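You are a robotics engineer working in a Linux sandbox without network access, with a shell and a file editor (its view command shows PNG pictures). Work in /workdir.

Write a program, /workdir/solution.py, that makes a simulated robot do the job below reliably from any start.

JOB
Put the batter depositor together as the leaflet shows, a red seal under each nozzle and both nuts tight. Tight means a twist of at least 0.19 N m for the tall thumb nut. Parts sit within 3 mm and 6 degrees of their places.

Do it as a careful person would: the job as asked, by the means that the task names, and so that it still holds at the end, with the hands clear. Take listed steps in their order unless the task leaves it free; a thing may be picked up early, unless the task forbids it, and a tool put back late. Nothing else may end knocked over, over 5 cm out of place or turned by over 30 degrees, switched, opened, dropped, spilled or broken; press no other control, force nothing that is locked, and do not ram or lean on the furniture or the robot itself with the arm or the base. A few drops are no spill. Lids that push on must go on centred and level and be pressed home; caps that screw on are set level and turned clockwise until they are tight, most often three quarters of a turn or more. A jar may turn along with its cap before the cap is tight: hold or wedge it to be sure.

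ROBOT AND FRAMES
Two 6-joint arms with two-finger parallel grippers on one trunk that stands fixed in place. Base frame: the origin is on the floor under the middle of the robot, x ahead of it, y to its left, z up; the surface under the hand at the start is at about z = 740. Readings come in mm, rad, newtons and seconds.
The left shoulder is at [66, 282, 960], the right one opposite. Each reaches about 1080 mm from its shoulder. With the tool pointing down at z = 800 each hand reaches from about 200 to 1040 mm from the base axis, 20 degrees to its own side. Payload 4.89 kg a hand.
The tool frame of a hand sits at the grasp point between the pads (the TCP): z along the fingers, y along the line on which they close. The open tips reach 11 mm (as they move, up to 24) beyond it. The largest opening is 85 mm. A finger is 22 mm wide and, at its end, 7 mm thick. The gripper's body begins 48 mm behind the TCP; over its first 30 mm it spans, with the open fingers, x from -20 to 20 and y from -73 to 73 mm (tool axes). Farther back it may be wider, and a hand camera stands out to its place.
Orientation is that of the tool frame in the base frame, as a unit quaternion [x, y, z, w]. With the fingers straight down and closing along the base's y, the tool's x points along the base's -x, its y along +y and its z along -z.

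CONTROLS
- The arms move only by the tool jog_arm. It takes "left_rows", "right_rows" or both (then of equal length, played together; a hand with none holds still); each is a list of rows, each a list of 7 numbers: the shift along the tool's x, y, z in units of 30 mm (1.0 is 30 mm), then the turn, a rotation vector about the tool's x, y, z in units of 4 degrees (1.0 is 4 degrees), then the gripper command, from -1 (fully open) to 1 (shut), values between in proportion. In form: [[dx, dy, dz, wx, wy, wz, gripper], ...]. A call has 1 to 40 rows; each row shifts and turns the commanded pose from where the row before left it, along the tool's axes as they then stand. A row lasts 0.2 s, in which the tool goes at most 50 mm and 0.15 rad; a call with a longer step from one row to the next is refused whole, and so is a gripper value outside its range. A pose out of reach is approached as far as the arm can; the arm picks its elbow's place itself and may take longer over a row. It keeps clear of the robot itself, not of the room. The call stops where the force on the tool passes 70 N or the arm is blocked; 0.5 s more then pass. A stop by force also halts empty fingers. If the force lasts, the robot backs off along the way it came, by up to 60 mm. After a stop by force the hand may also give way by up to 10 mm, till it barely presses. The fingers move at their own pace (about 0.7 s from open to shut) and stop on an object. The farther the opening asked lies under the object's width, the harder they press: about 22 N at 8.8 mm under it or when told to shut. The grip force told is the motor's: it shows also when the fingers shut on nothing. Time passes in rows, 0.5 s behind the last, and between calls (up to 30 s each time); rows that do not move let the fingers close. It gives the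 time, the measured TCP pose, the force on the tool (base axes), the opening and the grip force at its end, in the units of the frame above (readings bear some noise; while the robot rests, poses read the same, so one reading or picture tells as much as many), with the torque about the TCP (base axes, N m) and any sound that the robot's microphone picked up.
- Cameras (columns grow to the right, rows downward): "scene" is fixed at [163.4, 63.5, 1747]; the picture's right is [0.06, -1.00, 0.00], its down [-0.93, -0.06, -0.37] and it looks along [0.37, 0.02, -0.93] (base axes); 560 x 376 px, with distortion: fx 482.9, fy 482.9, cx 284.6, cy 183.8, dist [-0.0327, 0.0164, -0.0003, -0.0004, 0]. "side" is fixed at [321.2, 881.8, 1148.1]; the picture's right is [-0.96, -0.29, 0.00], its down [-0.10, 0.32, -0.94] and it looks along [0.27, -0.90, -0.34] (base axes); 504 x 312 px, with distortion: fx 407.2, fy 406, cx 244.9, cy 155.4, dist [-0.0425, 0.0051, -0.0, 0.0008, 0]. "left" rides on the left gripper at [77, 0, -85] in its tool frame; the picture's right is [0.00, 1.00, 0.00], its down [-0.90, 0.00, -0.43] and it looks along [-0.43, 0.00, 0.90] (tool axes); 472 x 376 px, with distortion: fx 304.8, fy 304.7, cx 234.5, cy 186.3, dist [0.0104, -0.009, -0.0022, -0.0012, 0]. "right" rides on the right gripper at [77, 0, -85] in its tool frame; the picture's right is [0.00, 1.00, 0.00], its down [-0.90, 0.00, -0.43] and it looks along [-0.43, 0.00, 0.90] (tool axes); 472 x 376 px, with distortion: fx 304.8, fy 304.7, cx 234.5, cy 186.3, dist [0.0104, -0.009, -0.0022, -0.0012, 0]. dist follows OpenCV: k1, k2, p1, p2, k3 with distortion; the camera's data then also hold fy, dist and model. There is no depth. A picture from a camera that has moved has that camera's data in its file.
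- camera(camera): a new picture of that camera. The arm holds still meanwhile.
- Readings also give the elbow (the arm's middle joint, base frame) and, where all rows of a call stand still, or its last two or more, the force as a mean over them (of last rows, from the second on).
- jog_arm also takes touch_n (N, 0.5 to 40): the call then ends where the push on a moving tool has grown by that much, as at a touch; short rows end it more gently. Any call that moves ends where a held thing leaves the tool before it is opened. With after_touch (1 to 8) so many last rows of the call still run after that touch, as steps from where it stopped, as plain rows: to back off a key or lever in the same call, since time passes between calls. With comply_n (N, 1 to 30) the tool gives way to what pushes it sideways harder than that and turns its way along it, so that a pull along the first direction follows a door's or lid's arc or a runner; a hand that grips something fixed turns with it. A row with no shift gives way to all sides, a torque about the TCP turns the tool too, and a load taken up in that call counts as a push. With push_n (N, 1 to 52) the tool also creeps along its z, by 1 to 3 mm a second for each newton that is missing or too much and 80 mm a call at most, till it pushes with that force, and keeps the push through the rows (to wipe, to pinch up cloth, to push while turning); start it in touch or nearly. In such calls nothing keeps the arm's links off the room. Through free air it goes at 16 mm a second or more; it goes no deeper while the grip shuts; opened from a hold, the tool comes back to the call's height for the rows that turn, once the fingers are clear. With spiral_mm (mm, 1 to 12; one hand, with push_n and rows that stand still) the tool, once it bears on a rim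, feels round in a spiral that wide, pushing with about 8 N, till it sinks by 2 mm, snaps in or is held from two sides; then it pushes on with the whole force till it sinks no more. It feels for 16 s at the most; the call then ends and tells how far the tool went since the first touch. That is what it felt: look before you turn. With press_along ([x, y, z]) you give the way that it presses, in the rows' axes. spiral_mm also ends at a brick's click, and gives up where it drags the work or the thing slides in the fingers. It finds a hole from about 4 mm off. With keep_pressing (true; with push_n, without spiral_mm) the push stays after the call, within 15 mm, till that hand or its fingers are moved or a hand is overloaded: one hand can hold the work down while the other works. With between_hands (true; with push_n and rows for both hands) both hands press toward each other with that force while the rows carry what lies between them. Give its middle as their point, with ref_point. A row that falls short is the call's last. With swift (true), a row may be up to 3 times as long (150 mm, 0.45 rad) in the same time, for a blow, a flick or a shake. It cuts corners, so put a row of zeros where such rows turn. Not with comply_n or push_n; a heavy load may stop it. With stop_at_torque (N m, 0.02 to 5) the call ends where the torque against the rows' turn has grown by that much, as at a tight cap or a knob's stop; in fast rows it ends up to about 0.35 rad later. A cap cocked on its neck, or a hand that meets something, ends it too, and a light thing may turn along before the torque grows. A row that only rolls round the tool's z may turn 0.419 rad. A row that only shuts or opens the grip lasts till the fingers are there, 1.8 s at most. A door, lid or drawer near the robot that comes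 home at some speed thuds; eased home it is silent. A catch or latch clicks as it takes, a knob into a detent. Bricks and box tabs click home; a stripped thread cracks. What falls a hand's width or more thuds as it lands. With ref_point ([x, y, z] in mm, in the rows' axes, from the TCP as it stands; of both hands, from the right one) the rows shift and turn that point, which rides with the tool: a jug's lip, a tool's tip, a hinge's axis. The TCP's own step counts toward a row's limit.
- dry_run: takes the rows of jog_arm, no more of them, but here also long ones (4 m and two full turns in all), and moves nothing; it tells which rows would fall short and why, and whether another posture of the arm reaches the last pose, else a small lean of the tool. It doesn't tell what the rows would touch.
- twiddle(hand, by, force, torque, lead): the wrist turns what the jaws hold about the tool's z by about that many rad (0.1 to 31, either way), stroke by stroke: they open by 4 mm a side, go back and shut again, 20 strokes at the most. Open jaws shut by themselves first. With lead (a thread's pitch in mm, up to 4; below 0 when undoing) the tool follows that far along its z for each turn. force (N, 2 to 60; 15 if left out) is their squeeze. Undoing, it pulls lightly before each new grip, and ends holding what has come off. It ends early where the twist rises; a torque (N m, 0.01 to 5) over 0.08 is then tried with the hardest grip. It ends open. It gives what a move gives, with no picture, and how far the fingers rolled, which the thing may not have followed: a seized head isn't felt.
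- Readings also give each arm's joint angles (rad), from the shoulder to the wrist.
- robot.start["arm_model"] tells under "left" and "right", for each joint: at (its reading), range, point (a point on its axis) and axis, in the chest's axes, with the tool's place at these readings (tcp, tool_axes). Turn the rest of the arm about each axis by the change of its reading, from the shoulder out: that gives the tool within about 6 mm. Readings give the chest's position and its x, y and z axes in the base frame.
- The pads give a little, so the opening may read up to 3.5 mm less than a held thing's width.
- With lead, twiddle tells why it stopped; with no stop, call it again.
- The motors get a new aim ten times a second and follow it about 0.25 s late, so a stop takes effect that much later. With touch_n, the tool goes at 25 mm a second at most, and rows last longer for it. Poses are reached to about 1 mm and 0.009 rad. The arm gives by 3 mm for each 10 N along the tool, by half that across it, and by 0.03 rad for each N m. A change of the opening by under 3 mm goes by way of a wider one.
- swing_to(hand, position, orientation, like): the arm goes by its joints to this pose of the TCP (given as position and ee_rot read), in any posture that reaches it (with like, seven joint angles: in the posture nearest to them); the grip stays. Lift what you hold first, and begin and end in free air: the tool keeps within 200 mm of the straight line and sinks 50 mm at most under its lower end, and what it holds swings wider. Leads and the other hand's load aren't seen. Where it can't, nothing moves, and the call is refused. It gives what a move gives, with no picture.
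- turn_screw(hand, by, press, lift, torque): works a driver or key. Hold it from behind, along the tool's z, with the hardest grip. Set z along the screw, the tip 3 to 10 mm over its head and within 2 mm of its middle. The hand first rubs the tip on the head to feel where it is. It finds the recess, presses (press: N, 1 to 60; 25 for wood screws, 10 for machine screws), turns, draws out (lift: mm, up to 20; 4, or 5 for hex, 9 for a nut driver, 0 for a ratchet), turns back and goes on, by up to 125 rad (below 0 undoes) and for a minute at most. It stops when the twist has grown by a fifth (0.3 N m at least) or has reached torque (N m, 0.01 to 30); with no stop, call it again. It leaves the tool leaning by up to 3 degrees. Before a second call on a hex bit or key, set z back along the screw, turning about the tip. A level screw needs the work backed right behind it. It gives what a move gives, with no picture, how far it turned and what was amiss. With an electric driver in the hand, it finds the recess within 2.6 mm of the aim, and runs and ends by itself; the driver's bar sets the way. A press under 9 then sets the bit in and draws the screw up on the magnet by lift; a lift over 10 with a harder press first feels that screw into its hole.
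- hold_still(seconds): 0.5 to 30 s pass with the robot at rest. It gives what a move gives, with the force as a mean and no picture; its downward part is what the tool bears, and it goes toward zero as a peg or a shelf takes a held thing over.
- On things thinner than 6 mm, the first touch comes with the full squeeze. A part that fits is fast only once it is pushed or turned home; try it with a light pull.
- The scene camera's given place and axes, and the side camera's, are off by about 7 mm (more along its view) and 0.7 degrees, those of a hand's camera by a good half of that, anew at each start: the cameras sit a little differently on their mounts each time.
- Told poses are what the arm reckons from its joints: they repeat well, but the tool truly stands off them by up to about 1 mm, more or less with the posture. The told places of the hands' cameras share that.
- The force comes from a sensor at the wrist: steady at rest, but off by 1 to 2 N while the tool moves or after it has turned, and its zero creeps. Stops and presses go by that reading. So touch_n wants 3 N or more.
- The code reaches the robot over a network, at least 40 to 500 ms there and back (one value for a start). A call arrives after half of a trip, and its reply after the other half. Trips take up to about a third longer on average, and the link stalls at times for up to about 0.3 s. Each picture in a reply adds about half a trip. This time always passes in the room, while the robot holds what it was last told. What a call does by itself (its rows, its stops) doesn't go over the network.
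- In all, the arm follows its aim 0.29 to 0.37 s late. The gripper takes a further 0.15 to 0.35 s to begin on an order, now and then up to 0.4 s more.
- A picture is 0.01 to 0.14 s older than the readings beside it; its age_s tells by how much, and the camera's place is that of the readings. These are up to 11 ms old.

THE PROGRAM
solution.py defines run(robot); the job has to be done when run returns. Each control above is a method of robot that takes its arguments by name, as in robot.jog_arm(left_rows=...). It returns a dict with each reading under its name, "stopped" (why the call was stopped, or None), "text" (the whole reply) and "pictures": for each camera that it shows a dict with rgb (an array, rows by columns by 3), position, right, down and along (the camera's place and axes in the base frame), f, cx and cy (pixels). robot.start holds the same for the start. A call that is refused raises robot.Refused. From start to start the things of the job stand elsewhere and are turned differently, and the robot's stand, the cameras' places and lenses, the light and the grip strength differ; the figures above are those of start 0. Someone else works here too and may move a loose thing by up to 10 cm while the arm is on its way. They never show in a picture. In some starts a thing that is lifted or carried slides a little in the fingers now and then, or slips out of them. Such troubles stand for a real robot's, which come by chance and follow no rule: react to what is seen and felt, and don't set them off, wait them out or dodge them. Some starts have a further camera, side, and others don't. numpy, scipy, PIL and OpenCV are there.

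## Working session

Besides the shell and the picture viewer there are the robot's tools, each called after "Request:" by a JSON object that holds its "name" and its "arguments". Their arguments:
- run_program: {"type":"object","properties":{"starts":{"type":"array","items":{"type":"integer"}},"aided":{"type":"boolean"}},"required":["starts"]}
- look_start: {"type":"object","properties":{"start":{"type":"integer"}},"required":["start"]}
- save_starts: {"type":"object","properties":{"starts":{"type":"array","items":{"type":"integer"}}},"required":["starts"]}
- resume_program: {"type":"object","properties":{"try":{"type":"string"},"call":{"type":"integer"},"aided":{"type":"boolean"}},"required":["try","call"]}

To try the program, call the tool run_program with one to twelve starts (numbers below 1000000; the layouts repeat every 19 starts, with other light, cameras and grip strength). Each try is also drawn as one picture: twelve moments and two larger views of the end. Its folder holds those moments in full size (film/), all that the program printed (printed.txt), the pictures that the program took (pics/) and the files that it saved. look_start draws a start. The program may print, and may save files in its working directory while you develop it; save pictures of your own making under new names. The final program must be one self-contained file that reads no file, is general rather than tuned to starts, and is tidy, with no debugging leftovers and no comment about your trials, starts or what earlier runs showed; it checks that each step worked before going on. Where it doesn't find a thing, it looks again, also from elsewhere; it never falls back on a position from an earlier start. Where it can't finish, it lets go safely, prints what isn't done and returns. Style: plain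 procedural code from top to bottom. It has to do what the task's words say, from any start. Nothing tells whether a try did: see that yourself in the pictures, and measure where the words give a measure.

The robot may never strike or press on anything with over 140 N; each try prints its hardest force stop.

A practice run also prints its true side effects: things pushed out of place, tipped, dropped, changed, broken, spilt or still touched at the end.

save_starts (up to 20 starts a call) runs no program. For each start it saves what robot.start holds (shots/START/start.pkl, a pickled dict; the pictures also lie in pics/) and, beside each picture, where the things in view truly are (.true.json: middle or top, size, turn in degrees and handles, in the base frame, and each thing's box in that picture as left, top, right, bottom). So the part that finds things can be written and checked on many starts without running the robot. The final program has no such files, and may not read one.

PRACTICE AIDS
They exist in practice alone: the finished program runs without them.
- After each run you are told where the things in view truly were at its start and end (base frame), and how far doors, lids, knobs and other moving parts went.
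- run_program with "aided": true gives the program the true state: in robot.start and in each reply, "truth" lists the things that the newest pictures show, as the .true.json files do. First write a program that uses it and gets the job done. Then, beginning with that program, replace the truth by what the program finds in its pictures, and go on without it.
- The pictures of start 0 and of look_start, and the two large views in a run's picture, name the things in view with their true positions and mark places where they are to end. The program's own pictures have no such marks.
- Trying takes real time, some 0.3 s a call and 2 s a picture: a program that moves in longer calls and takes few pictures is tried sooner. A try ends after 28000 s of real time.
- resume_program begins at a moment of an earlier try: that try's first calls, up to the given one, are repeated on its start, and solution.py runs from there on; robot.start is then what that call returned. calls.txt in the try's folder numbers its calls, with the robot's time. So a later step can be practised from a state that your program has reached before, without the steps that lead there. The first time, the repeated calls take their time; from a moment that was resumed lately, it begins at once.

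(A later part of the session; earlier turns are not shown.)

```bash
cd /workdir && cat src/00* 2>/dev/null; cat src/10_shapes.py src/20_vision.py
```

```text
"""Puts the batter depositor together: valve, stop pin, seals, nozzles, clamp plate, nuts.

Lengths are in mm and angles in degrees. A pose is a 4 x 4 matrix in the base frame. A part's
own frame lies in the middle of its underside, with z up and x along its length.
"""
import itertools

import cv2
import numpy as np
from scipy.optimize import least_squares
from scipy.spatial.transform import Rotation

X, Y, Z = np.eye(3)
HANDS = ('left', 'right')
SIDE = {'left': 1, 'right': -1}
TABLE = 740.0
SHOULDER = np.array([60.0, 420.0, 960.0])
LENS = np.array([77.0, 0.0, -85.0])
GAZE = np.array([-0.431, 0.0, 0.902])
# A finger as boxes: half width, inner and outer face from the pad, back and front end from the tip.
FINGER = ((11, 0, 7.5, 38, 0), (8, 1, 14, 38, 13), (14, 4, 32, 56, 36))

PORTS = (-63.0, -21.0, 21.0, 63.0)
STUDS = (-110.0, 110.0)
BODY_END, BORE_FLOOR, DECK, SPIGOT_TOP, STUD_TOP = 124.0, 50.0, 72.0, 88.0, 106.0
NOZZLE_SEAT, PLATE_SEAT, NUT_SEAT, THREAD_START = 80.0, 84.0, 92.0, 98.0
PIN_HOLE, VALVE_TIP, PIN_SEAT = 137.0, 152.0, 44.0
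LEAFLET_LEAN = 55.0

# Outer profiles of the round parts, as (radius, height) from the foot upward.
PROFILES = {
    'seal': [(15, 0), (15, 8)],
    'pin': [(3, 0), (3, 18), (8, 18), (8, 33), (6, 35)],
    'nozzle': [(16, 0), (16, 3.5), (11.8, 3.5), (11.8, 16), (5, 38)],
    'nut': [(7.6, 0), (7.6, 18), (12.9, 18), (12.9, 27), (12, 28)],
}

# A tone is a weighting of red, green and blue (the table's colour being 1, 1, 1) that rises
# toward the inside of an edge, and the level that its logarithm must pass there. An edge of the
# tone ANY may rise or fall.
HOLE, DARK, BLACK, RED, YELLOW, BLUE, GREY, ON_BLUE, ANY = range(9)
TONE_WEIGHTS = np.array([[-.4, -.35, -.25], [-.7, -.3, 0], [0, -.4, -.6], [1, -1, 0], [0, 1, -1],
                         [-1, 0, 1], [-1, 0, 1], [1, 0, -.5], [.3, .35, .35]], np.float32)
TONE_LEVELS = np.array([-9, 0.7, 0.2, 0.5, 0.7, 1.8, 0.2, -9, -9], np.float32)

# What is known during a run: readings, camera corrections, the parts' poses, the progress.
state = {}


# ---------------------------------------------------------------- geometry

def turn(axis, angle):
    return Rotation.from_rotvec(np.radians(angle) * np.asarray(axis, float)).as_matrix()


def frame(position=(0, 0, 0), rotation=np.eye(3)):
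    pose = np.eye(4)
    pose[:3, :3], pose[:3, 3] = rotation, position
    return pose


def inverse(pose):
    return np.linalg.inv(pose)


def apply(pose, points):
    return np.asarray(points, float) @ pose[:3, :3].T + pose[:3, 3]


def shifted(pose, shift):
    return frame(pose[:3, 3] + shift, pose[:3, :3])


def unit(vectors):
    return vectors / np.maximum(np.linalg.norm(vectors, axis=-1, keepdims=True), 1e-9)


def heading(vector):
    return np.degrees(np.arctan2(vector[1], vector[0]))


def wrapped(angle):
    return (angle + 180) % 360 - 180


def distance(a, b):
    return np.linalg.norm(a[:3, 3] - b[:3, 3])


def angle_between(a, b):
    return np.degrees(Rotation.from_matrix(a[:3, :3].T @ b[:3, :3]).magnitude())


def tilt(pose):
    return np.degrees(np.arccos(np.clip(pose[2, 2], -1, 1)))


def grid(a, reach_a, b, reach_b, step):
    """Shifts along the directions a and b."""
    along_a, along_b = np.meshgrid(*(step * np.arange(-(reach // step), reach // step + 1)
                                     for reach in (reach_a, reach_b)))
    return np.outer(along_a, a) + np.outer(along_b, b)


# ---------------------------------------------------------------- edge models of the parts
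# A model has a row for each edge point: place, direction, two normals, tone, and a flag.
# Without the flag the point borders a face (normals: the face's, and the way out of it);
# with it the point lies between two faces and shows only where it is on the silhouette.

def edge_rows(points, along, first, second, tone, silhouette):
    columns = np.broadcast_arrays(np.asarray(points, float), along, first, second)
    return np.hstack([*columns, np.tile([tone, silhouette], (len(points), 1))])


def spokes(count, phase=0.0):
    angles = (np.arange(count) + phase) * 2 * np.pi / count
    return np.outer(np.cos(angles), X) + np.outer(np.sin(angles), Y)


def circle(x, z, radius, tone, outward=1, facing=1, count=24):
    out = spokes(count)
    return edge_rows(out * radius + [x, 0, z], np.cross(Z, out), Z * facing, out * outward, tone, 0)


def rims(corners, tone):
    return np.vstack([circle(0, z, radius, tone, facing=facing) for radius, z in corners for facing in (1, -1)])


def line(start, end, first, second, tone, count, silhouette=0):
    start, end = np.array(start, float), np.array(end, float)
    points = start + np.outer((np.arange(count) + 0.5) / count, end - start)
    return edge_rows(points, unit(end - start), first, second, tone, silhouette)


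def rectangle(x0, x1, half_width, z, tone, count, end_count):
    return np.vstack(
        [line((x0, s * half_width, z), (x1, s * half_width, z), Z, s * Y, tone, count) for s in (1, -1)]
        + [line((x, -half_width, z), (x, half_width, z), Z, s * X, tone, end_count)
           for x, s in ((x0, -1), (x1, 1))])


def cuboid(centre, half, tone):
    rows = []
    for k, s, t in itertools.product(range(3), (1, -1), (1, -1)):
        along, first, second = np.roll(np.eye(3), k, axis=0) * [[1], [s], [t]]
        middle = centre + (first + second) * half
        rows.append(line(middle - along * half, middle + along * half, first, second, tone, 5, 1))
    return np.vstack(rows)


def lathe(profile, tone, count=36):
    corners = np.array([(0, profile[0][1]), *profile, (0, profile[-1][1])], float)
    steps = np.diff(corners, axis=0)
    out = spokes(count)

    def normals(k, phase=0.0):
        return unit(spokes(count, phase) * steps[k, 1] - Z * steps[k, 0])

    rows = []
    for k in range(1, len(steps)):
        ring = out * corners[k, 0] + Z * corners[k, 1]
        if steps[k - 1, 0] * steps[k, 1] > steps[k - 1, 1] * steps[k, 0]:
            rows.append(edge_rows(ring, np.cross(Z, out), normals(k - 1), normals(k), tone, 1))
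        side = out * steps[k, 0] + Z * steps[k, 1]
        for height in np.arange(1, steps[k, 1], 2.0):
            rows.append(edge_rows(ring + side * height / steps[k, 1], unit(side),
                                  normals(k, -0.5), normals(k, 0.5), tone, 1))
    return np.vstack(rows)


HANDLE = cuboid(np.array([-139, 0, 14]), np.array([15, 13, 14]), DARK)
MODELS = {
    'seal': np.vstack([circle(0, z, radius, RED, outward, facing, 36)
                       for z, facing in ((8, 1), (0, -1)) for radius, outward in ((15, 1), (9.3, -1))]),
    'pin': lathe(PROFILES['pin'][2:], YELLOW),
    'nozzle': np.vstack([circle(0, 3, 16, GREY, count=40), circle(0, 3, 11.8, GREY, -1),
                         circle(0, 38, 4.3, HOLE)]),
    'nut': np.vstack([lathe(PROFILES['nut'], DARK), rims([(3, 0), (3, 28)], HOLE)]),
    'valve': np.vstack([circle(x, 12, 4.2, HOLE, count=16) for x in PORTS]
                       + [circle(PIN_HOLE, 12, 3.3, HOLE, count=16), rectangle(-110, 146, 7.1, 12, GREY, 32, 0), HANDLE]),
    'plate': np.vstack([circle(x, 8, 12.5, BLUE, -1) for x in PORTS]
                       + [circle(x, 8, 4, BLUE, -1, count=12) for x in STUDS]
                       + [rectangle(-124, 124, 19, 8, BLUE, 40, 6)]),
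    'casting': np.vstack([rectangle(-BODY_END, BODY_END, 21.5, DECK, GREY, 8, 8), rectangle(-132, 132, 58, 3, GREY, 8, 16)]),
    'handle': HANDLE,
    'block': np.vstack([circle(0, 22, 3.5, HOLE, count=16),
                        cuboid(np.array([0, 0, 11]), np.array([25, 25, 11]), GREY)]),
    'leaflet': np.vstack([line((0, -210, 0), (0, 210, 0), Z, -X, GREY, 40)]
                         + [line((0, s * 210, 0), (150, s * 210, 0), Z, s * Y, GREY, 20) for s in (1, -1)]),
    'spigot': circle(0, 0, 6, HOLE, count=32),
    'pin hole': np.vstack([circle(0, 0, 3.3, HOLE), rectangle(-8, 11, 7.1, 0, GREY, 6, 0)]),
}

# Models for a part that is in the hand or toppled: they hold from any side and in any light.
MODELS.update({
    'loose seal': np.vstack([lathe(PROFILES['seal'], RED), rims([(15, 8), (9.3, 8), (15, 0), (9.3, 0)], ANY)]),
    'loose pin': np.vstack([MODELS['pin'], lathe([(3, 0), (3, 15)], ANY, 12), rims(PROFILES['pin'][2:], ANY)]),
    'loose nozzle': np.vstack([lathe(PROFILES['nozzle'], ANY), rims([(16, 0), (10.5, 0), (5.2, 38)], ANY),
                               rims([(4.2, 38)], HOLE)]),
    'loose nut': np.vstack([lathe(PROFILES['nut'], BLACK), rims([(3, 0), (3, 28)], HOLE), rims([(12, 28)], ANY)]),
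    'loose valve': MODELS['valve'],
    'loose plate': np.where(np.arange(14) == 12, ANY, MODELS['plate']),
})


def mouth(x):
    """Height and radius of the hole seen at a port: the spigot's, or that of the nozzle which covers it."""
    return (NOZZLE_SEAT + 38, 4.3) if ('nozzle', x) in state['fitted'] else (SPIGOT_TOP, 6)


def model_of(kind):
    if kind == 'mouths':
        return np.vstack([circle(x, *mouth(x), HOLE) for x in PORTS])
    if kind == 'body':
        return np.vstack([model_of('mouths'), MODELS['casting']])
    return MODELS[kind]


# ---------------------------------------------------------------- pictures

def tip_reach(width):
    """How far the finger tips reach beyond the grasp point at this opening."""
    return np.sqrt(57.15 ** 2 - (width / 2 - 5.9) ** 2) - 33.0


def camera_pose(view):
    return view['told'] @ state['mount'][view['hand']]


def project(view, points):
    local = apply(inverse(camera_pose(view)), points)
    depth = np.maximum(local[..., 2], 1.0)
    x, y = np.clip(local[..., 0] / depth, -1.6, 1.6), np.clip(local[..., 1] / depth, -1.6, 1.6)
    k1, k2, p1, p2, k3 = view['dist']
    r2 = x * x + y * y
    radial = 1 + r2 * (k1 + r2 * (k2 + r2 * k3))
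    bent = np.stack([x * radial + 2 * p1 * x * y + p2 * (r2 + 2 * x * x),
                     y * radial + p1 * (r2 + 2 * y * y) + 2 * p2 * x * y], axis=-1)
    return bent * view['focal'] + view['centre']


def sample(image, pixels):
    spots = pixels.reshape(-1, pixels.shape[-2], 2).astype(np.float32)
    return cv2.remap(image, spots, None, cv2.INTER_LINEAR).reshape(pixels.shape[:-1] + image.shape[2:])


def mask_out(view, points):
    """The view without what lies behind the hull of these points."""
    hull = cv2.convexHull(np.round(project(view, points)).astype(np.int32))
    return {**view, 'free': cv2.fillConvexPoly(view['free'].copy(), hull, 0)}


def make_view(hand, picture, tool_pose, width):
    """A picture in linear light, relative to the table's colour, with the fingers masked."""
    axes = Rotation.from_matrix(np.array([picture[k] for k in ('right', 'down', 'along')]).T)
    view = {'hand': hand, 'tool': tool_pose, 'told': frame(picture['position'], axes.as_matrix()),
            'focal': np.array([picture['f'], picture.get('fy', picture['f'])]),
            'centre': np.array([picture['cx'], picture['cy']]), 'dist': picture.get('dist', np.zeros(5))}
    light = cv2.GaussianBlur((picture['rgb'].astype(np.float32) / 255) ** 2.2, (0, 0), 0.7)
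    view['free'] = np.pad(np.ones_like(light[3:-3, 3:-3, 0]), 3)
    tip, margin = tip_reach(width), 0.7 if hand in state['calibrated'] else 5.0
    for side, (half, inner, outer, back, front) in itertools.product((1, -1), FINGER):
        box = itertools.product((-half - margin, half + margin),
                                (side * (width / 2 + inner - margin), side * (width / 2 + outer + margin)),
                                (tip - back, tip - front + margin))
        view = mask_out(view, apply(tool_pose, list(box)))
    free, (red, green, blue) = view['free'] > 0, np.moveaxis(light, 2, 0)
    wood = free & (red > 1.05 * green) & (red < 2.2 * green) & (green > 1.1 * blue) & (red > 1.45 * blue)
    if wood.mean() > 0.3 or not state['wood'][hand]:
        state['wood'][hand].append(np.median(light[wood if wood.mean() > 0.1 else free], axis=0))
    light /= np.median(state['wood'][hand], axis=0)
    view.update(light=light, log=np.log(light + 0.03), hue=np.log(light + 0.008),
                level=cv2.GaussianBlur(light.mean(axis=2), (0, 0), 1.5) + 0.1,
                slope_x=cv2.Sobel(light, -1, 1, 0, scale=1 / 8), slope_y=cv2.Sobel(light, -1, 0, 1, scale=1 / 8))
    return view


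# ---------------------------------------------------------------- matching models to pictures

def outline(view, kind, pose):
    """The edge points of a part that show from this camera: places, outward normals, tones."""
    model, profile = model_of(kind), PROFILES.get(kind.split()[-1])
    eye = apply(inverse(pose), camera_pose(view)[:3, 3])
    sight = unit(eye - model[:, :3])
    first, second = np.sum(sight * model[:, 6:9], axis=1), np.sum(sight * model[:, 9:12], axis=1)
    shown = np.where(model[:, 13] > 0, first * second < 0, first > 0.2)
    model, sight = model[shown], sight[shown]
    normals = unit(np.cross(model[:, 3:6], sight))
    normals *= np.sign(np.sum(normals * (model[:, 9:12] + model[:, 6:9] * model[:, 13:]), axis=1))[:, None]
    if profile:
        radii, heights = np.array(profile, float).T
        steps = np.arange(-30.5, 31)
        rays = (model[:, :3] + 0.5 * normals * model[:, 13:])[:, None] + sight[:, None] * steps[:, None]
        inside = np.hypot(rays[..., 0], rays[..., 1]) < np.interp(rays[..., 2], heights, radii, 0, 0) - 0.1
        clear = ~np.any(inside & ((steps > 0) | (model[:, 13:] > 0)), axis=1)
        model, normals = model[clear], normals[clear]
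    return apply(pose, model[:, :3]), normals @ pose[:3, :3].T, model[:, 12].astype(int)


def agreement(views, kind, pose, shifts=np.zeros((1, 3)), least=0.7):
    """How well the pictures show the part at each shift from this pose, from 0 to 1.

    Where less than the share `least` of its edges is in sight, the rest counts against it.
    """
    total, seen, full = np.zeros(len(shifts)), np.zeros(len(shifts)), 1
    for view in views:
        points, normals, tones = outline(view, kind, pose)
        if not len(points):
            continue
        weights = TONE_WEIGHTS[tones]
        across = unit((normals @ camera_pose(view)[:3, :3])[:, :2])
        pixels = project(view, points + shifts[:, None])
        dx, dy = (np.sum(sample(view[k], pixels) * weights, axis=-1) for k in ('slope_x', 'slope_y'))
        floor = 0.03 * sample(view['level'], pixels) + 1e-6
        fall, power = -(dx * across[:, 0] + dy * across[:, 1]), dx * dx + dy * dy
        edge = np.where(tones == ANY, 2 * fall * fall - power, fall * np.abs(fall)) / (power + floor * floor)
        inner = np.sum(sample(view['hue'], pixels - 1.5 * across) * weights, axis=-1)
        free = sample(view['free'], pixels) > 0.99
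        total += np.sum(free * edge * np.clip(0.5 + 3 * (inner - TONE_LEVELS[tones]), 0, 1), axis=1)
        seen += free.sum(axis=1)
        full = max(full, len(points))
    return total / np.maximum(seen, least * full)


def best_match(views, kind, poses, shifts, least=0.7):
    scores = np.array([agreement(views, kind, pose, shifts, least) for pose in poses])
    which, where = np.unravel_index(scores.argmax(), scores.shape)
    return shifted(poses[which], shifts[where]), scores.max()


def edge_offsets(view, points, across, tones, reach):
    """For each edge point, how many pixels outward the edge is seen, and how distinctly."""
    steps = np.arange(-reach - 0.75, reach + 1, 0.5)
    pixels = project(view, points)[:, None] + across[:, None] * steps[:, None]
    slope = (sample(view['slope_x'], pixels) * across[:, :1, None]
             + sample(view['slope_y'], pixels) * across[:, 1:, None])
    fall = -np.sum(slope * TONE_WEIGHTS[tones][:, None], axis=-1)
    fall[tones == ANY] = np.abs(fall[tones == ANY])
    rows = np.arange(len(points))
    peak = 2 + np.argmax((fall * np.exp(-0.5 * (steps / reach) ** 2))[:, 2:-2], axis=1)
    before, top, after = (fall[rows, peak + k] for k in (-2, 0, 2))
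    offsets = steps[peak] + np.clip(0.5 * (after - before) / np.maximum(2 * top - before - after, 1e-6), -1, 1)
    strength = np.clip(top / (0.06 * sample(view['level'], pixels)[rows, peak] + 1e-6), 0, 1)
    return offsets, strength * (top >= np.maximum(before, after)) * (sample(view['free'], pixels).min(axis=1) > 0.99)


def refine(views, kind, pose, freedom, axes=np.eye(3), pivot=None, reaches=(4, 3, 2, 2, 2)):
    """Draws the model onto the edges seen.

    `freedom` tells how far the part may have moved along, and turned about, the given axes.
    """
    pivot = pose[:3, 3] if pivot is None else pivot
    spread = np.concatenate([freedom[:3], np.radians(freedom[3:]), np.full(len(TONE_LEVELS), 0.3)])
    change, moved = np.zeros(len(spread)), pose
    for reach in reaches:
        rows, offsets, strengths = [], [], []
        for view in views:
            points, normals, tones = outline(view, kind, moved)
            if not len(points):
                continue
            camera = camera_pose(view)
            across = (normals @ camera[:3, :3])[:, :2]
            depth = np.maximum(apply(inverse(camera), points)[:, 2], 1.0)
            gain = normals * (view['focal'][0] / depth / np.linalg.norm(across, axis=1))[:, None]
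            rows.append(np.hstack([gain @ axes, np.cross(points - pivot, gain) @ axes,
                                   np.eye(len(TONE_LEVELS))[tones]]) * spread)
            offset, strength = edge_offsets(view, points, unit(across), tones, reach)
            offsets.append(offset)
            strengths.append(strength)
        if not rows:
            break
        rows, strengths = np.vstack(rows), np.concatenate(strengths)
        wanted = np.concatenate(offsets) + rows[:, :6] @ change[:6]
        for scale in (reach, reach / 2, reach / 4):
            weighted = rows.T * strengths / (1 + ((wanted - rows @ change) / scale) ** 2)
            change = np.linalg.solve(weighted @ rows + np.eye(len(spread)), weighted @ wanted)
        shift, spin = (change * spread)[:6].reshape(2, 3) @ axes.T
        moved = frame(pivot + shift, Rotation.from_rotvec(spin).as_matrix()) @ frame(-pivot) @ pose
    return moved


def in_sight(views, point):
    return [view for view in views if sample(view['free'], project(view, [point]))[0] > 0.99]


def blobs(view, tone, height, radius, threshold):
    """Places at this height above the table where a patch of the tone stands out, the clearest first."""
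    step, half = 2.0, 200
    eye = camera_pose(view)
    middle = eye[:3, 3] + eye[:3, 2] * (TABLE + height - eye[2, 3]) / min(eye[2, 2], -0.5)
    middle[2] = TABLE + height
    places = (middle + grid(X, half * step, Y, half * step, step)).reshape(2 * half + 1, -1, 3)
    pixels = project(view, places)
    shade = sample(view['log'] @ TONE_WEIGHTS[tone], pixels)
    inner, outer = (cv2.GaussianBlur(shade, (0, 0), k * radius / step) for k in (0.55, 1.2))
    contrast = (inner - outer) * (sample(view['free'], pixels) > 0.99) * (inner > TONE_LEVELS[tone] - 0.3)
    peaks = (contrast > threshold) & (contrast == cv2.dilate(contrast, np.ones((11, 11))))
    return places[peaks][np.argsort(-contrast[peaks])][:40]
```

```bash
cd /workdir && cat src/30_find.py
```

```text
# ---------------------------------------------------------------- finding things on the table

# The patch that gives each thing away: tone, height, radius, least contrast.
MARKS = {'seal': (RED, 6, 17, 0.12), 'pin': (YELLOW, 26, 9, 0.25), 'nozzle': (GREY, 3, 20, 0.03),
         'nut': (DARK, 20, 14, 0.3), 'block': (HOLE, 22, 3.5, 0.15), 'valve': (HOLE, 12, 4.2, 0.15),
         'plate': (ON_BLUE, 6, 11, 0.2)}
COUNTS = {'valve': 1, 'plate': 1, 'block': 1, 'seal': 4, 'pin': 1, 'nut': 2, 'nozzle': 4}
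FLAT = np.array([10, 10, 0, 0, 0, 5.0])


def guesses(view, kind):
    """Rough poses at which this picture may show such a thing standing on the table."""
    marks = {(HOLE, *mouth(x), 0.25) for x in PORTS} if kind == 'body' else [MARKS[kind]]
    places = np.vstack([blobs(view, *mark) for mark in marks]) * [1, 1, 0] + TABLE * Z
    if kind not in ('body', 'valve', 'plate'):
        return [frame(place) for place in places]
    poses = []
    for a, b in itertools.permutations(places, 2):
        if abs(np.linalg.norm(b - a) - 84) < 6 and np.linalg.norm(places - (a + b) / 2, axis=1).min() < 4:
            middle = (a + b) / 2 + 21 * unit(b - a)
            poses += [frame(middle, turn(Z, heading(b - a) + flip)) for flip in ((0, 180) if kind == 'valve' else (0,))]
    return poses


def support(views, kind, pose):
    """How well the three best pictures show the thing near this pose."""
    near = in_sight(views, apply(pose, model_of(kind)[:, :3].mean(axis=0)))
    return np.mean(sorted(best_match([view], kind, [pose], grid(X, 3, Y, 3, 1))[1] for view in near)[-3:] or 0)


def sightings(views, kind):
    """All things of this kind that the pictures show, as (score, pose), the best first."""
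    rough = [best_match([view], kind, [guess], grid(X, 12, Y, 12, 1.5)) for view in views for guess in guesses(view, kind)]
    found = []
    for pose, score in sorted(rough, key=lambda item: -item[1]):
        if score > 0.25 and all(distance(pose, other) > 15 for _, other in found):
            found.append((support(views, kind, pose), refine(in_sight(views, pose[:3, 3]), kind, pose, FLAT)))
    return sorted(found, key=lambda item: -item[0])


def find_leaflet(views):
    lean = turn(Y, -LEAFLET_LEAN)
    pose, _ = best_match(views, 'leaflet', [frame([860, -60, TABLE + 2], lean)], grid(X, 180, Y, 260, 4))
    pose = refine(views, 'leaflet', pose, FLAT)
    return pose, agreement(views, 'leaflet', pose)[0]


def find_body(views):
    """Keeps the body's pose if the pictures bear it out, and finds it anew if not."""
    options = []
    for (_, sighted), slip in itertools.product(sightings(views, 'body')[:3], (-42, 0, 42)):
        pose = sighted @ frame(slip * X, turn(Z, 0 if sighted[1, 0] > 0 else 180))
        options.append((support(views, 'body', pose), refine(views, 'body', pose, FLAT)))
    if state['body'] is not None:
        options.append((support(views, 'body', state['body']) + 0.1, state['body']))
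    score, pose = max(options, key=lambda option: option[0], default=(0, None))
    if score < 0.45:
        raise RuntimeError('the body is not in sight')
    state['body'] = pose


def solve_mount(hand, views, body):
    """Finds how the hand's camera really sits, from pictures of the four spigots.

    Returns the misfit in pixels and the body's pose as this arm reckons it.
    """
    mouths = np.array([[x, 0, SPIGOT_TOP] for x in PORTS])

    def unpack(values):
        state['mount'][hand] = frame(values[:3], Rotation.from_rotvec(values[3:6], degrees=True).as_matrix())
        return shifted(body @ frame(rotation=turn(Z, values[9])), values[6:9])

    def misfit(values, seen):
        places = apply(unpack(values), mouths)
        errors = [project(view, places[k]) - pixel for view, k, pixel in seen]
        return np.concatenate([*errors, values[:3] / 40, values[3:6] / 4, values[8:9] / 4])

    values, error = np.zeros(10), np.inf
    for reach in (18, 3):
        pose, seen = unpack(values), []
        for view in views:
            match, _ = best_match([view], 'mouths', [pose], grid(X, reach, Y, reach, 1.0))
            for k, place in enumerate(apply(match, mouths)):
                mouth, _ = best_match([view], 'spigot', [frame(place)], grid(X, 5, Y, 5, 0.5))
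                mouth = refine([view], 'spigot', mouth, np.array([5, 5, 0, 0, 0, 0.0]), reaches=(2, 2))
                if agreement([view], 'spigot', mouth, least=1)[0] > 0.7:
                    seen.append((view, k, project(view, mouth[:3, 3])))
        if len(seen) < 3 * len(views):
            return np.inf, unpack(np.zeros(10))
        result = least_squares(misfit, values, args=(seen,), loss='soft_l1', f_scale=0.3)
        values, error = result.x, np.percentile(np.abs(result.fun), 90)
    return error, unpack(values)


# ---------------------------------------------------------------- checks from close by

def locate(view, kind, pose):
    pose, _ = best_match([view], kind, [pose], grid(X, 9, Y, 9, 1), 0.4)
    pose = refine([view], kind, pose, FLAT)
    return pose, agreement([view], kind, pose, least=0.4)[0]


def check_body(views):
    """Whether the body is still in its place, which it then corrects.

    Nozzles have some play on the spigots, so a small shift of all four is not taken for the body's.
    """
    body = shifted(state['body'], Z * (state['calibrated'][views[0]['hand']] - state['body'][2, 3]))
    pose, _ = best_match(views, 'mouths', [body], grid(X, 4, Y, 4, 1), 0.25)
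    pose = refine(views, 'mouths', pose, np.array([2, 2, 0, 0, 0, 0.1 * len(views) ** 2]))
    if agreement(views, 'mouths', pose, least=0.25)[0] < 0.55:
        return False
    covered = all(('nozzle', x) in state['fitted'] for x in PORTS)
    state['body'] = body if covered and distance(pose, body) < 1.5 and angle_between(pose, body) < 0.6 else pose
    return True


def seen_in_hand(view):
    """The held part's pose in the tool's frame. It can have slid and turned between the pads since the last look."""
    held = state['held']
    model, pose, axes = 'loose ' + held['kind'], view['tool'] @ held['pose'], view['tool'][:3, :3]
    pivot = apply(view['tool'], 18 * Z)
    slides = grid(axes[:, 0], 6, axes[:, 2], 10, 1)
    options = []
    for angle in np.arange(-3, 4) * (5 if held['kind'] in PROFILES else 2):
        turned = frame(pivot, turn(axes[:, 1], angle)) @ frame(-pivot) @ pose
        scores = agreement([view], model, turned, slides, 0.3) - np.abs(slides @ axes) @ [0.04, 0, 0.02] - 0.015 * abs(angle)
        options.append((scores.max(), shifted(turned, slides[scores.argmax()])))
    seen = refine([view], model, max(options, key=lambda option: option[0])[1], np.array([1, 0.3, 1.5, 0, 2, 0]), axes, pivot)
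    points = outline(view, model, pose)[0]
    before, after = project(view, points), project(view, apply(seen @ inverse(pose), points))
    moves = np.abs(after - before)[sample(view['free'], before) > 0.99, 1]
    return inverse(view['tool']) @ seen if np.sum(moves > 2.5) > 0.25 * len(moves) else held['pose']


def measure_seat(views, kind, seat):
    model, pose = 'handle' if kind == 'valve' else 'loose ' + kind, state['body'] @ seat
    freedom = {'valve': [3, 0.5, 0.3, 0, 0, 0], 'plate': [0.5, 0.5, 3, 1, 1, 0.3]}.get(kind, [0.6, 0.6, 1.5, 0, 0, 0])
    found = refine(views, model, pose, np.array(freedom), pose[:3, :3])
    return agreement(views, kind if kind == 'plate' else model, found, least=0.4)[0], np.abs(apply(inverse(pose) @ found, SOLIDS[kind]) - SOLIDS[kind]).max()


def seen_in_place(views, kind, seat):
    score, off = measure_seat(views, kind, seat)
    return score > 0.4 and off < 2.8
```

```bash
cd /workdir && cat src/40_motion.py
```

```text
# ---------------------------------------------------------------- reach and room

def slab(x0, x1, half_width, heights, step=6.0):
    xs, ys = (np.linspace(a, b, int((b - a) / step) + 2) for a, b in ((x0, x1), (-half_width, half_width)))
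    return np.array(list(itertools.product(xs, ys, heights)))


SOLIDS = {kind: np.vstack([spokes(16) * r + Z * z for r, z in profile]) for kind, profile in PROFILES.items()}
SOLIDS.update(
    valve=np.vstack([slab(-124, VALVE_TIP, 7, (0, 12)), slab(-154, -124, 13, (0, 14, 28))]),
    plate=slab(-124, 124, 19, (0, 8)),
    block=slab(-25, 25, 25, (8, 22)),
    leaflet=slab(0, 325, 212, (0,), 12),
    body=np.vstack([slab(-132, 132, 58, (3,)), slab(-128, 128, 40, (22,), 10), slab(-124, 124, 22, (42, 57, DECK)),
                    slab(-72, 72, 9, (SPIGOT_TOP,)), *(spokes(6) * 3 + [x, 0, STUD_TOP] for x in STUDS)]))


def obstacles(but=None):
    """Points on everything that is known to stand on the table."""
    things = [(thing['kind'], thing['pose']) for thing in state['things'] if thing is not but]
    if state['body'] is not None:
        things += [('body', state['body'])] + [(kind, state['body'] @ seat) for (kind, _), seat in state['fitted'].items()]
    return np.vstack([np.zeros((1, 3))] + [apply(pose, SOLIDS[kind]) for kind, pose in things])


def pointing(yaw, pitch=0.0, roll=0.0):
    """The tool pointing down; with pitch, its fingers lean toward the heading `yaw`."""
    return turn(Z, yaw) @ turn(Y, -pitch) @ turn(X, roll) @ np.diag([-1.0, 1.0, -1.0])


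def arm_points(hand, pose):
    """The arm's heading, and the places of its two last wrist joints and of the forearm's end."""
    wrist = pose[:3, 3] - 242 * pose[:3, 2]
    ray = wrist - SHOULDER * [1, SIDE[hand], 1]
    azimuth = heading(ray) + SIDE[hand] * np.degrees(np.arcsin(134 / max(np.hypot(*ray[:2]), 134)))
    sideways = turn(Z, azimuth) @ Y
    knuckle = wrist - 100 * unit(np.cross(pose[:3, 2], sideways))
    return azimuth, wrist, knuckle, knuckle - sideways * (ray @ sideways)


def posture(hand, pose):
    """The arm's stretch from the shoulder to the forearm's end, its heading, and the wrist's roll."""
    azimuth, wrist, knuckle, forearm = arm_points(hand, pose)
    forward = unit(wrist - knuckle)
    roll = np.degrees(np.arctan2(np.cross(forward, pose[:3, 0]) @ pose[:3, 2], -forward @ pose[:3, 0]))
    return np.linalg.norm(forearm - SHOULDER * [1, SIDE[hand], 1]), azimuth, roll


def clearance(hand, pose, width, points, load=None, between_fingers=0.0):
    """The gap from these points to the hand, the wrist and the load (points in the tool's frame)."""
    tip, half = tip_reach(width), width / 2
    points = np.vstack([points[np.linalg.norm(points - pose[:3, 3], axis=1) < 380], np.zeros(3)])
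    local = apply(inverse(pose), points)
    folded = np.column_stack([local[:, 0], np.abs(local[:, 1]), local[:, 2]])
    boxes = [(folded, (-11, between_fingers / 2, tip - 38), (11, half + 7.5, tip)),
             (folded, (-9, between_fingers / 2, tip - 38), (9, half + 14, tip - 12)),
             (folded, (-20, 0, -60), (20, half + 32, tip - 38)),
             (folded, (-20, 0, -105), (20, 62 + half / 4, -42)),
             (folded, (-45, 0, -300), (45, 45, -70)),
             (folded, (40, 0, -130), (108, 24, -72))]
    if load is not None:
        boxes.append((local, load.min(axis=0), load.max(axis=0)))
    gaps = [np.linalg.norm(np.maximum(np.maximum(low - p, p - high), 0), axis=1).min() for p, low, high in boxes]
    gaps += [min(np.linalg.norm(points - joint, axis=1).min(), joint[2] - TABLE) - 70 for joint in arm_points(hand, pose)[1:]]
    return min(gaps)


def reachable(hand, pose):
    stretch, _, roll = posture(hand, pose)
    return 150 < stretch < 800 and abs(roll) < 165


def within_reach(hand, pose):
    """The pose, drawn toward the shoulder as far as the arm needs."""
    for _ in range(60):
        stretch, azimuth, _ = posture(hand, pose)
        if stretch < 800:
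            break
        pose = shifted(pose, turn(Z, azimuth) @ X * -5)
    return pose


def between(hand, start, end, step):
    """Poses from start to end, eased at both ends, turning the way that the wrist allows."""
    ends = []
    for pose in (start, end):
        axis = np.cross(-Z, pose[:3, 2])
        lean = unit(axis) * np.degrees(np.arctan2(np.linalg.norm(axis), -pose[2, 2]))
        near = sum(posture(hand, pose)[1:])
        yaw = near + wrapped(heading(turn(lean, -1) @ -pose[:3, 0]) - near)
        ends.append(np.concatenate([pose[:3, 3], lean, [yaw]]))
    span = ends[1] - ends[0]
    count = int(max(np.linalg.norm(span[:3]) / step, np.linalg.norm(span[3:]) / 6.5)) + 1
    shares = np.cumsum([0.4, *np.ones(count), 0.4] if count > 1 else [1.0])
    return [frame(v[:3], turn(v[3:6], 1) @ pointing(v[6])) for v in ends[0] + np.outer(shares / shares[-1], span)]


# ---------------------------------------------------------------- moving
# A step that goes wrong raises RuntimeError; the part's loop then clears up and tries again.

def note(reply):
    state['readings'].update(reply)
    return reply


def tool(hand):
    readings = state['readings']
    return frame(readings[hand + '_position'], Rotation.from_quat(readings[hand + '_ee_rot']).as_matrix())


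def opening(hand):
    return state['readings'][hand + '_width']


def load_of(hand):
    """Points on what this hand holds, in the tool's frame, or None."""
    held = state['held']
    return apply(held['pose'], SOLIDS[held['kind']]) if held and held['hand'] == hand else None


def jog(robot, hand, poses, **options):
    """Plays the poses as rows. Returns why the robot stopped early, or None."""
    rows, last = [], tool(hand)
    for pose in poses:
        step = inverse(last) @ pose
        rows.append(np.concatenate([step[:3, 3] / 30, Rotation.from_matrix(step[:3, :3]).as_rotvec(degrees=True) / 4,
                                    [np.clip(1 - state['asked'][hand] / 42.5, -1, 1)]]).tolist())
        last = pose
    for first in range(0, len(rows), 40):
        stopped = note(robot.jog_arm(**{hand + '_rows': rows[first:first + 40]}, **options))['stopped']
        if load_of(hand) is not None and opening(hand) < state['held']['width'] - 8:
            raise RuntimeError(f'the grip on the {state["held"]["kind"]} is lost')
        if stopped:
            return stopped
    return None


def set_fingers(robot, hand, width):
    if width != state['asked'][hand]:
        state['asked'][hand] = width
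        jog(robot, hand, [tool(hand)] * 2)


def move(robot, hand, *goals):
    """Straight moves through free air. The last row is a short one, since the arm lands best after such a row."""
    poses = [tool(hand)]
    for goal in goals:
        poses += between(hand, poses[-1], goal, 45 if load_of(hand) is None else 32)
    back = poses[-2][:3, 3] - poses[-1][:3, 3]
    poses.insert(-1, shifted(poses[-1], 4 * (unit(back) if np.linalg.norm(back) > 3 else Z)))
    stopped = jog(robot, hand, poses[1:])
    if stopped:
        raise RuntimeError(f'the {hand} arm stopped: {stopped}')


def feel(robot, hand, goal, limit, step=2.5):
    """A slow straight move that ends at a touch. Returns whether it was ended."""
    start = tool(hand)
    count = max(int(distance(start, goal) / step), 1)
    way = goal[:3, 3] - start[:3, 3]
    return jog(robot, hand, [shifted(goal, -way * k / count) for k in reversed(range(count))], touch_n=limit)


def travel(robot, hand, goal):
    """Up, across above whatever is in the way, and down to the goal."""
    start, points = tool(hand), obstacles()
    routes = []
    for height in (185, 230, 280, 340):
        ends = [within_reach(hand, shifted(pose, Z * max(TABLE + height - pose[2, 3], 0))) for pose in (start, goal)]
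        gap = min(clearance(hand, pose, state['asked'][hand] or opening(hand), points, load_of(hand))
                  for pose in between(hand, *ends, 20))
        routes.append((gap, ends))
        if gap > 15:
            break
    move(robot, hand, *max(routes, key=lambda route: route[0])[1], goal)


def park(robot, hand):
    rest = frame([380, 500 * SIDE[hand], TABLE + 330], pointing(0))
    if distance(tool(hand), rest) > 20:
        travel(robot, hand, rest)


def make_way(robot, hand):
    park(robot, HANDS[1 - HANDS.index(hand)])


# ---------------------------------------------------------------- looking

def look(robot, hand):
    return make_view(hand, robot.camera(camera=hand)['pictures'][hand], tool(hand), opening(hand))


def aimed_at(point, rotation, reach):
    return frame(point - rotation @ (LENS + GAZE * reach), rotation)


def scan(robot, offset=0.0):
    """Pictures of the whole table from both hands."""
    views = []
    for hand in HANDS:
        make_way(robot, hand)
        inner, outer = (60, 290) if hand == 'left' else (-160, -390)
        for x, y in ((440, inner), (630, inner), (810, inner), (810, outer), (630, outer), (440, outer)):
            goal = aimed_at(np.array([x - abs(offset), y + offset, TABLE + 420]), pointing(0, -15), 0)
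            travel(robot, hand, within_reach(hand, goal))
            set_fingers(robot, hand, 85)
            views.append(look(robot, hand))
    return views


def look_around(robot, hand, point, aims):
    """Pictures of the point. An aim is a swing from the body's front, a pitch, a roll and a distance."""
    make_way(robot, hand)
    if load_of(hand) is None:
        state['asked'][hand] = 85
    views = []
    for swing, pitch, roll, reach in aims:
        rotation = pointing(heading(state['body'][:3, 0]) - 90 - SIDE[hand] * swing, pitch, roll)
        travel(robot, hand, within_reach(hand, aimed_at(point, rotation, reach)))
        view = look(robot, hand)
        views.append(view if load_of(hand) is None else mask_out(view, apply(view['tool'], load_of(hand))))
    return views


def calibrate(robot, hand):
    views = look_around(robot, hand, apply(state['body'], SPIGOT_TOP * Z),
                        [(-80, 0, 0, 215), (0, 0, 25, 220), (0, 20, 0, 220), (0, 0, -25, 220),
                         (0, 0, 0, 330), (45, -10, 0, 215), (90, 20, 0, 230), (90, 0, 0, 205)])
    error, body = solve_mount(hand, views, state['body'])
    if error > 1.0:
        state['mount'][hand] = np.eye(4)
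        raise RuntimeError(f'the {hand} camera does not see the body in one place')
    state['calibrated'][hand] = body[2, 3]
    state['body'] = body


def inspect_body(robot):
    """Close pictures of the body from three sides. Follows it if it has been moved."""
    hand = state['held']['hand'] if state['held'] else 'left' if state['body'][1, 3] > 0 else 'right'
    for reach in (270, 400, 270):
        views = look_around(robot, hand, apply(state['body'], 100 * Z), [(0, 0, 24, reach), (0, 15, 0, reach), (0, 0, -24, reach)])
        if reach == 400:
            find_body(views)
        elif check_body(views):
            return views
    raise RuntimeError('the body is not seen clearly')


def on_free_table(pose, things):
    """Whether a loose part can stand here: in this job's area, and not inside another thing."""
    ahead, aside = pose[:2, 3] - state['leaflet'][:2, 3]
    if abs(aside) > 540 or (ahead > -5 and abs(aside) < 210):
        return False
    if np.all(np.abs(apply(inverse(state['body']), pose[:3, 3])[:2]) < (132, 58)):
        return False
    return all(np.linalg.norm((apply(thing['pose'], SOLIDS[thing['kind']]) - pose[:3, 3])[:, :2], axis=1).min() > 10
               for thing in things)


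def survey(robot):
    """Finds the body, the leaflet and all loose parts, each time from other places; calibrates the cameras once."""
    views = scan(robot, (0, 45, -45)[state['surveys'] % 3])
    state['surveys'] += 1
    find_body(views)
    for hand in HANDS:
        if hand not in state['calibrated']:
            calibrate(robot, hand)
    state['leaflet'] = find_leaflet([view for view in views if view['told'][0, 3] > 680])[0]
    state['things'] = find_things(views)


def find_things(views):
    things = [{'kind': 'leaflet', 'pose': state['leaflet']}]
    for kind in ('plate', 'valve', 'block', 'seal', 'pin', 'nut', 'nozzle'):
        loose = COUNTS[kind] - sum(fitted == kind for fitted, _ in state['fitted'])
        if loose:
            ranked = [(0.2 * (abs(pose[1, 3] - state['leaflet'][1, 3]) > 450) - score
                       + 0.2 * sum(distance(pose, other) < 12 for other in state['missed']), pose)
                      for score, pose in sightings(views, kind)
                      if score > (0.45 if kind == 'nozzle' else 0.8) and on_free_table(pose, things)]
            things += [{'kind': kind, 'pose': pose} for _, pose in sorted(ranked, key=lambda item: item[0])[:loose]]
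    return things
```

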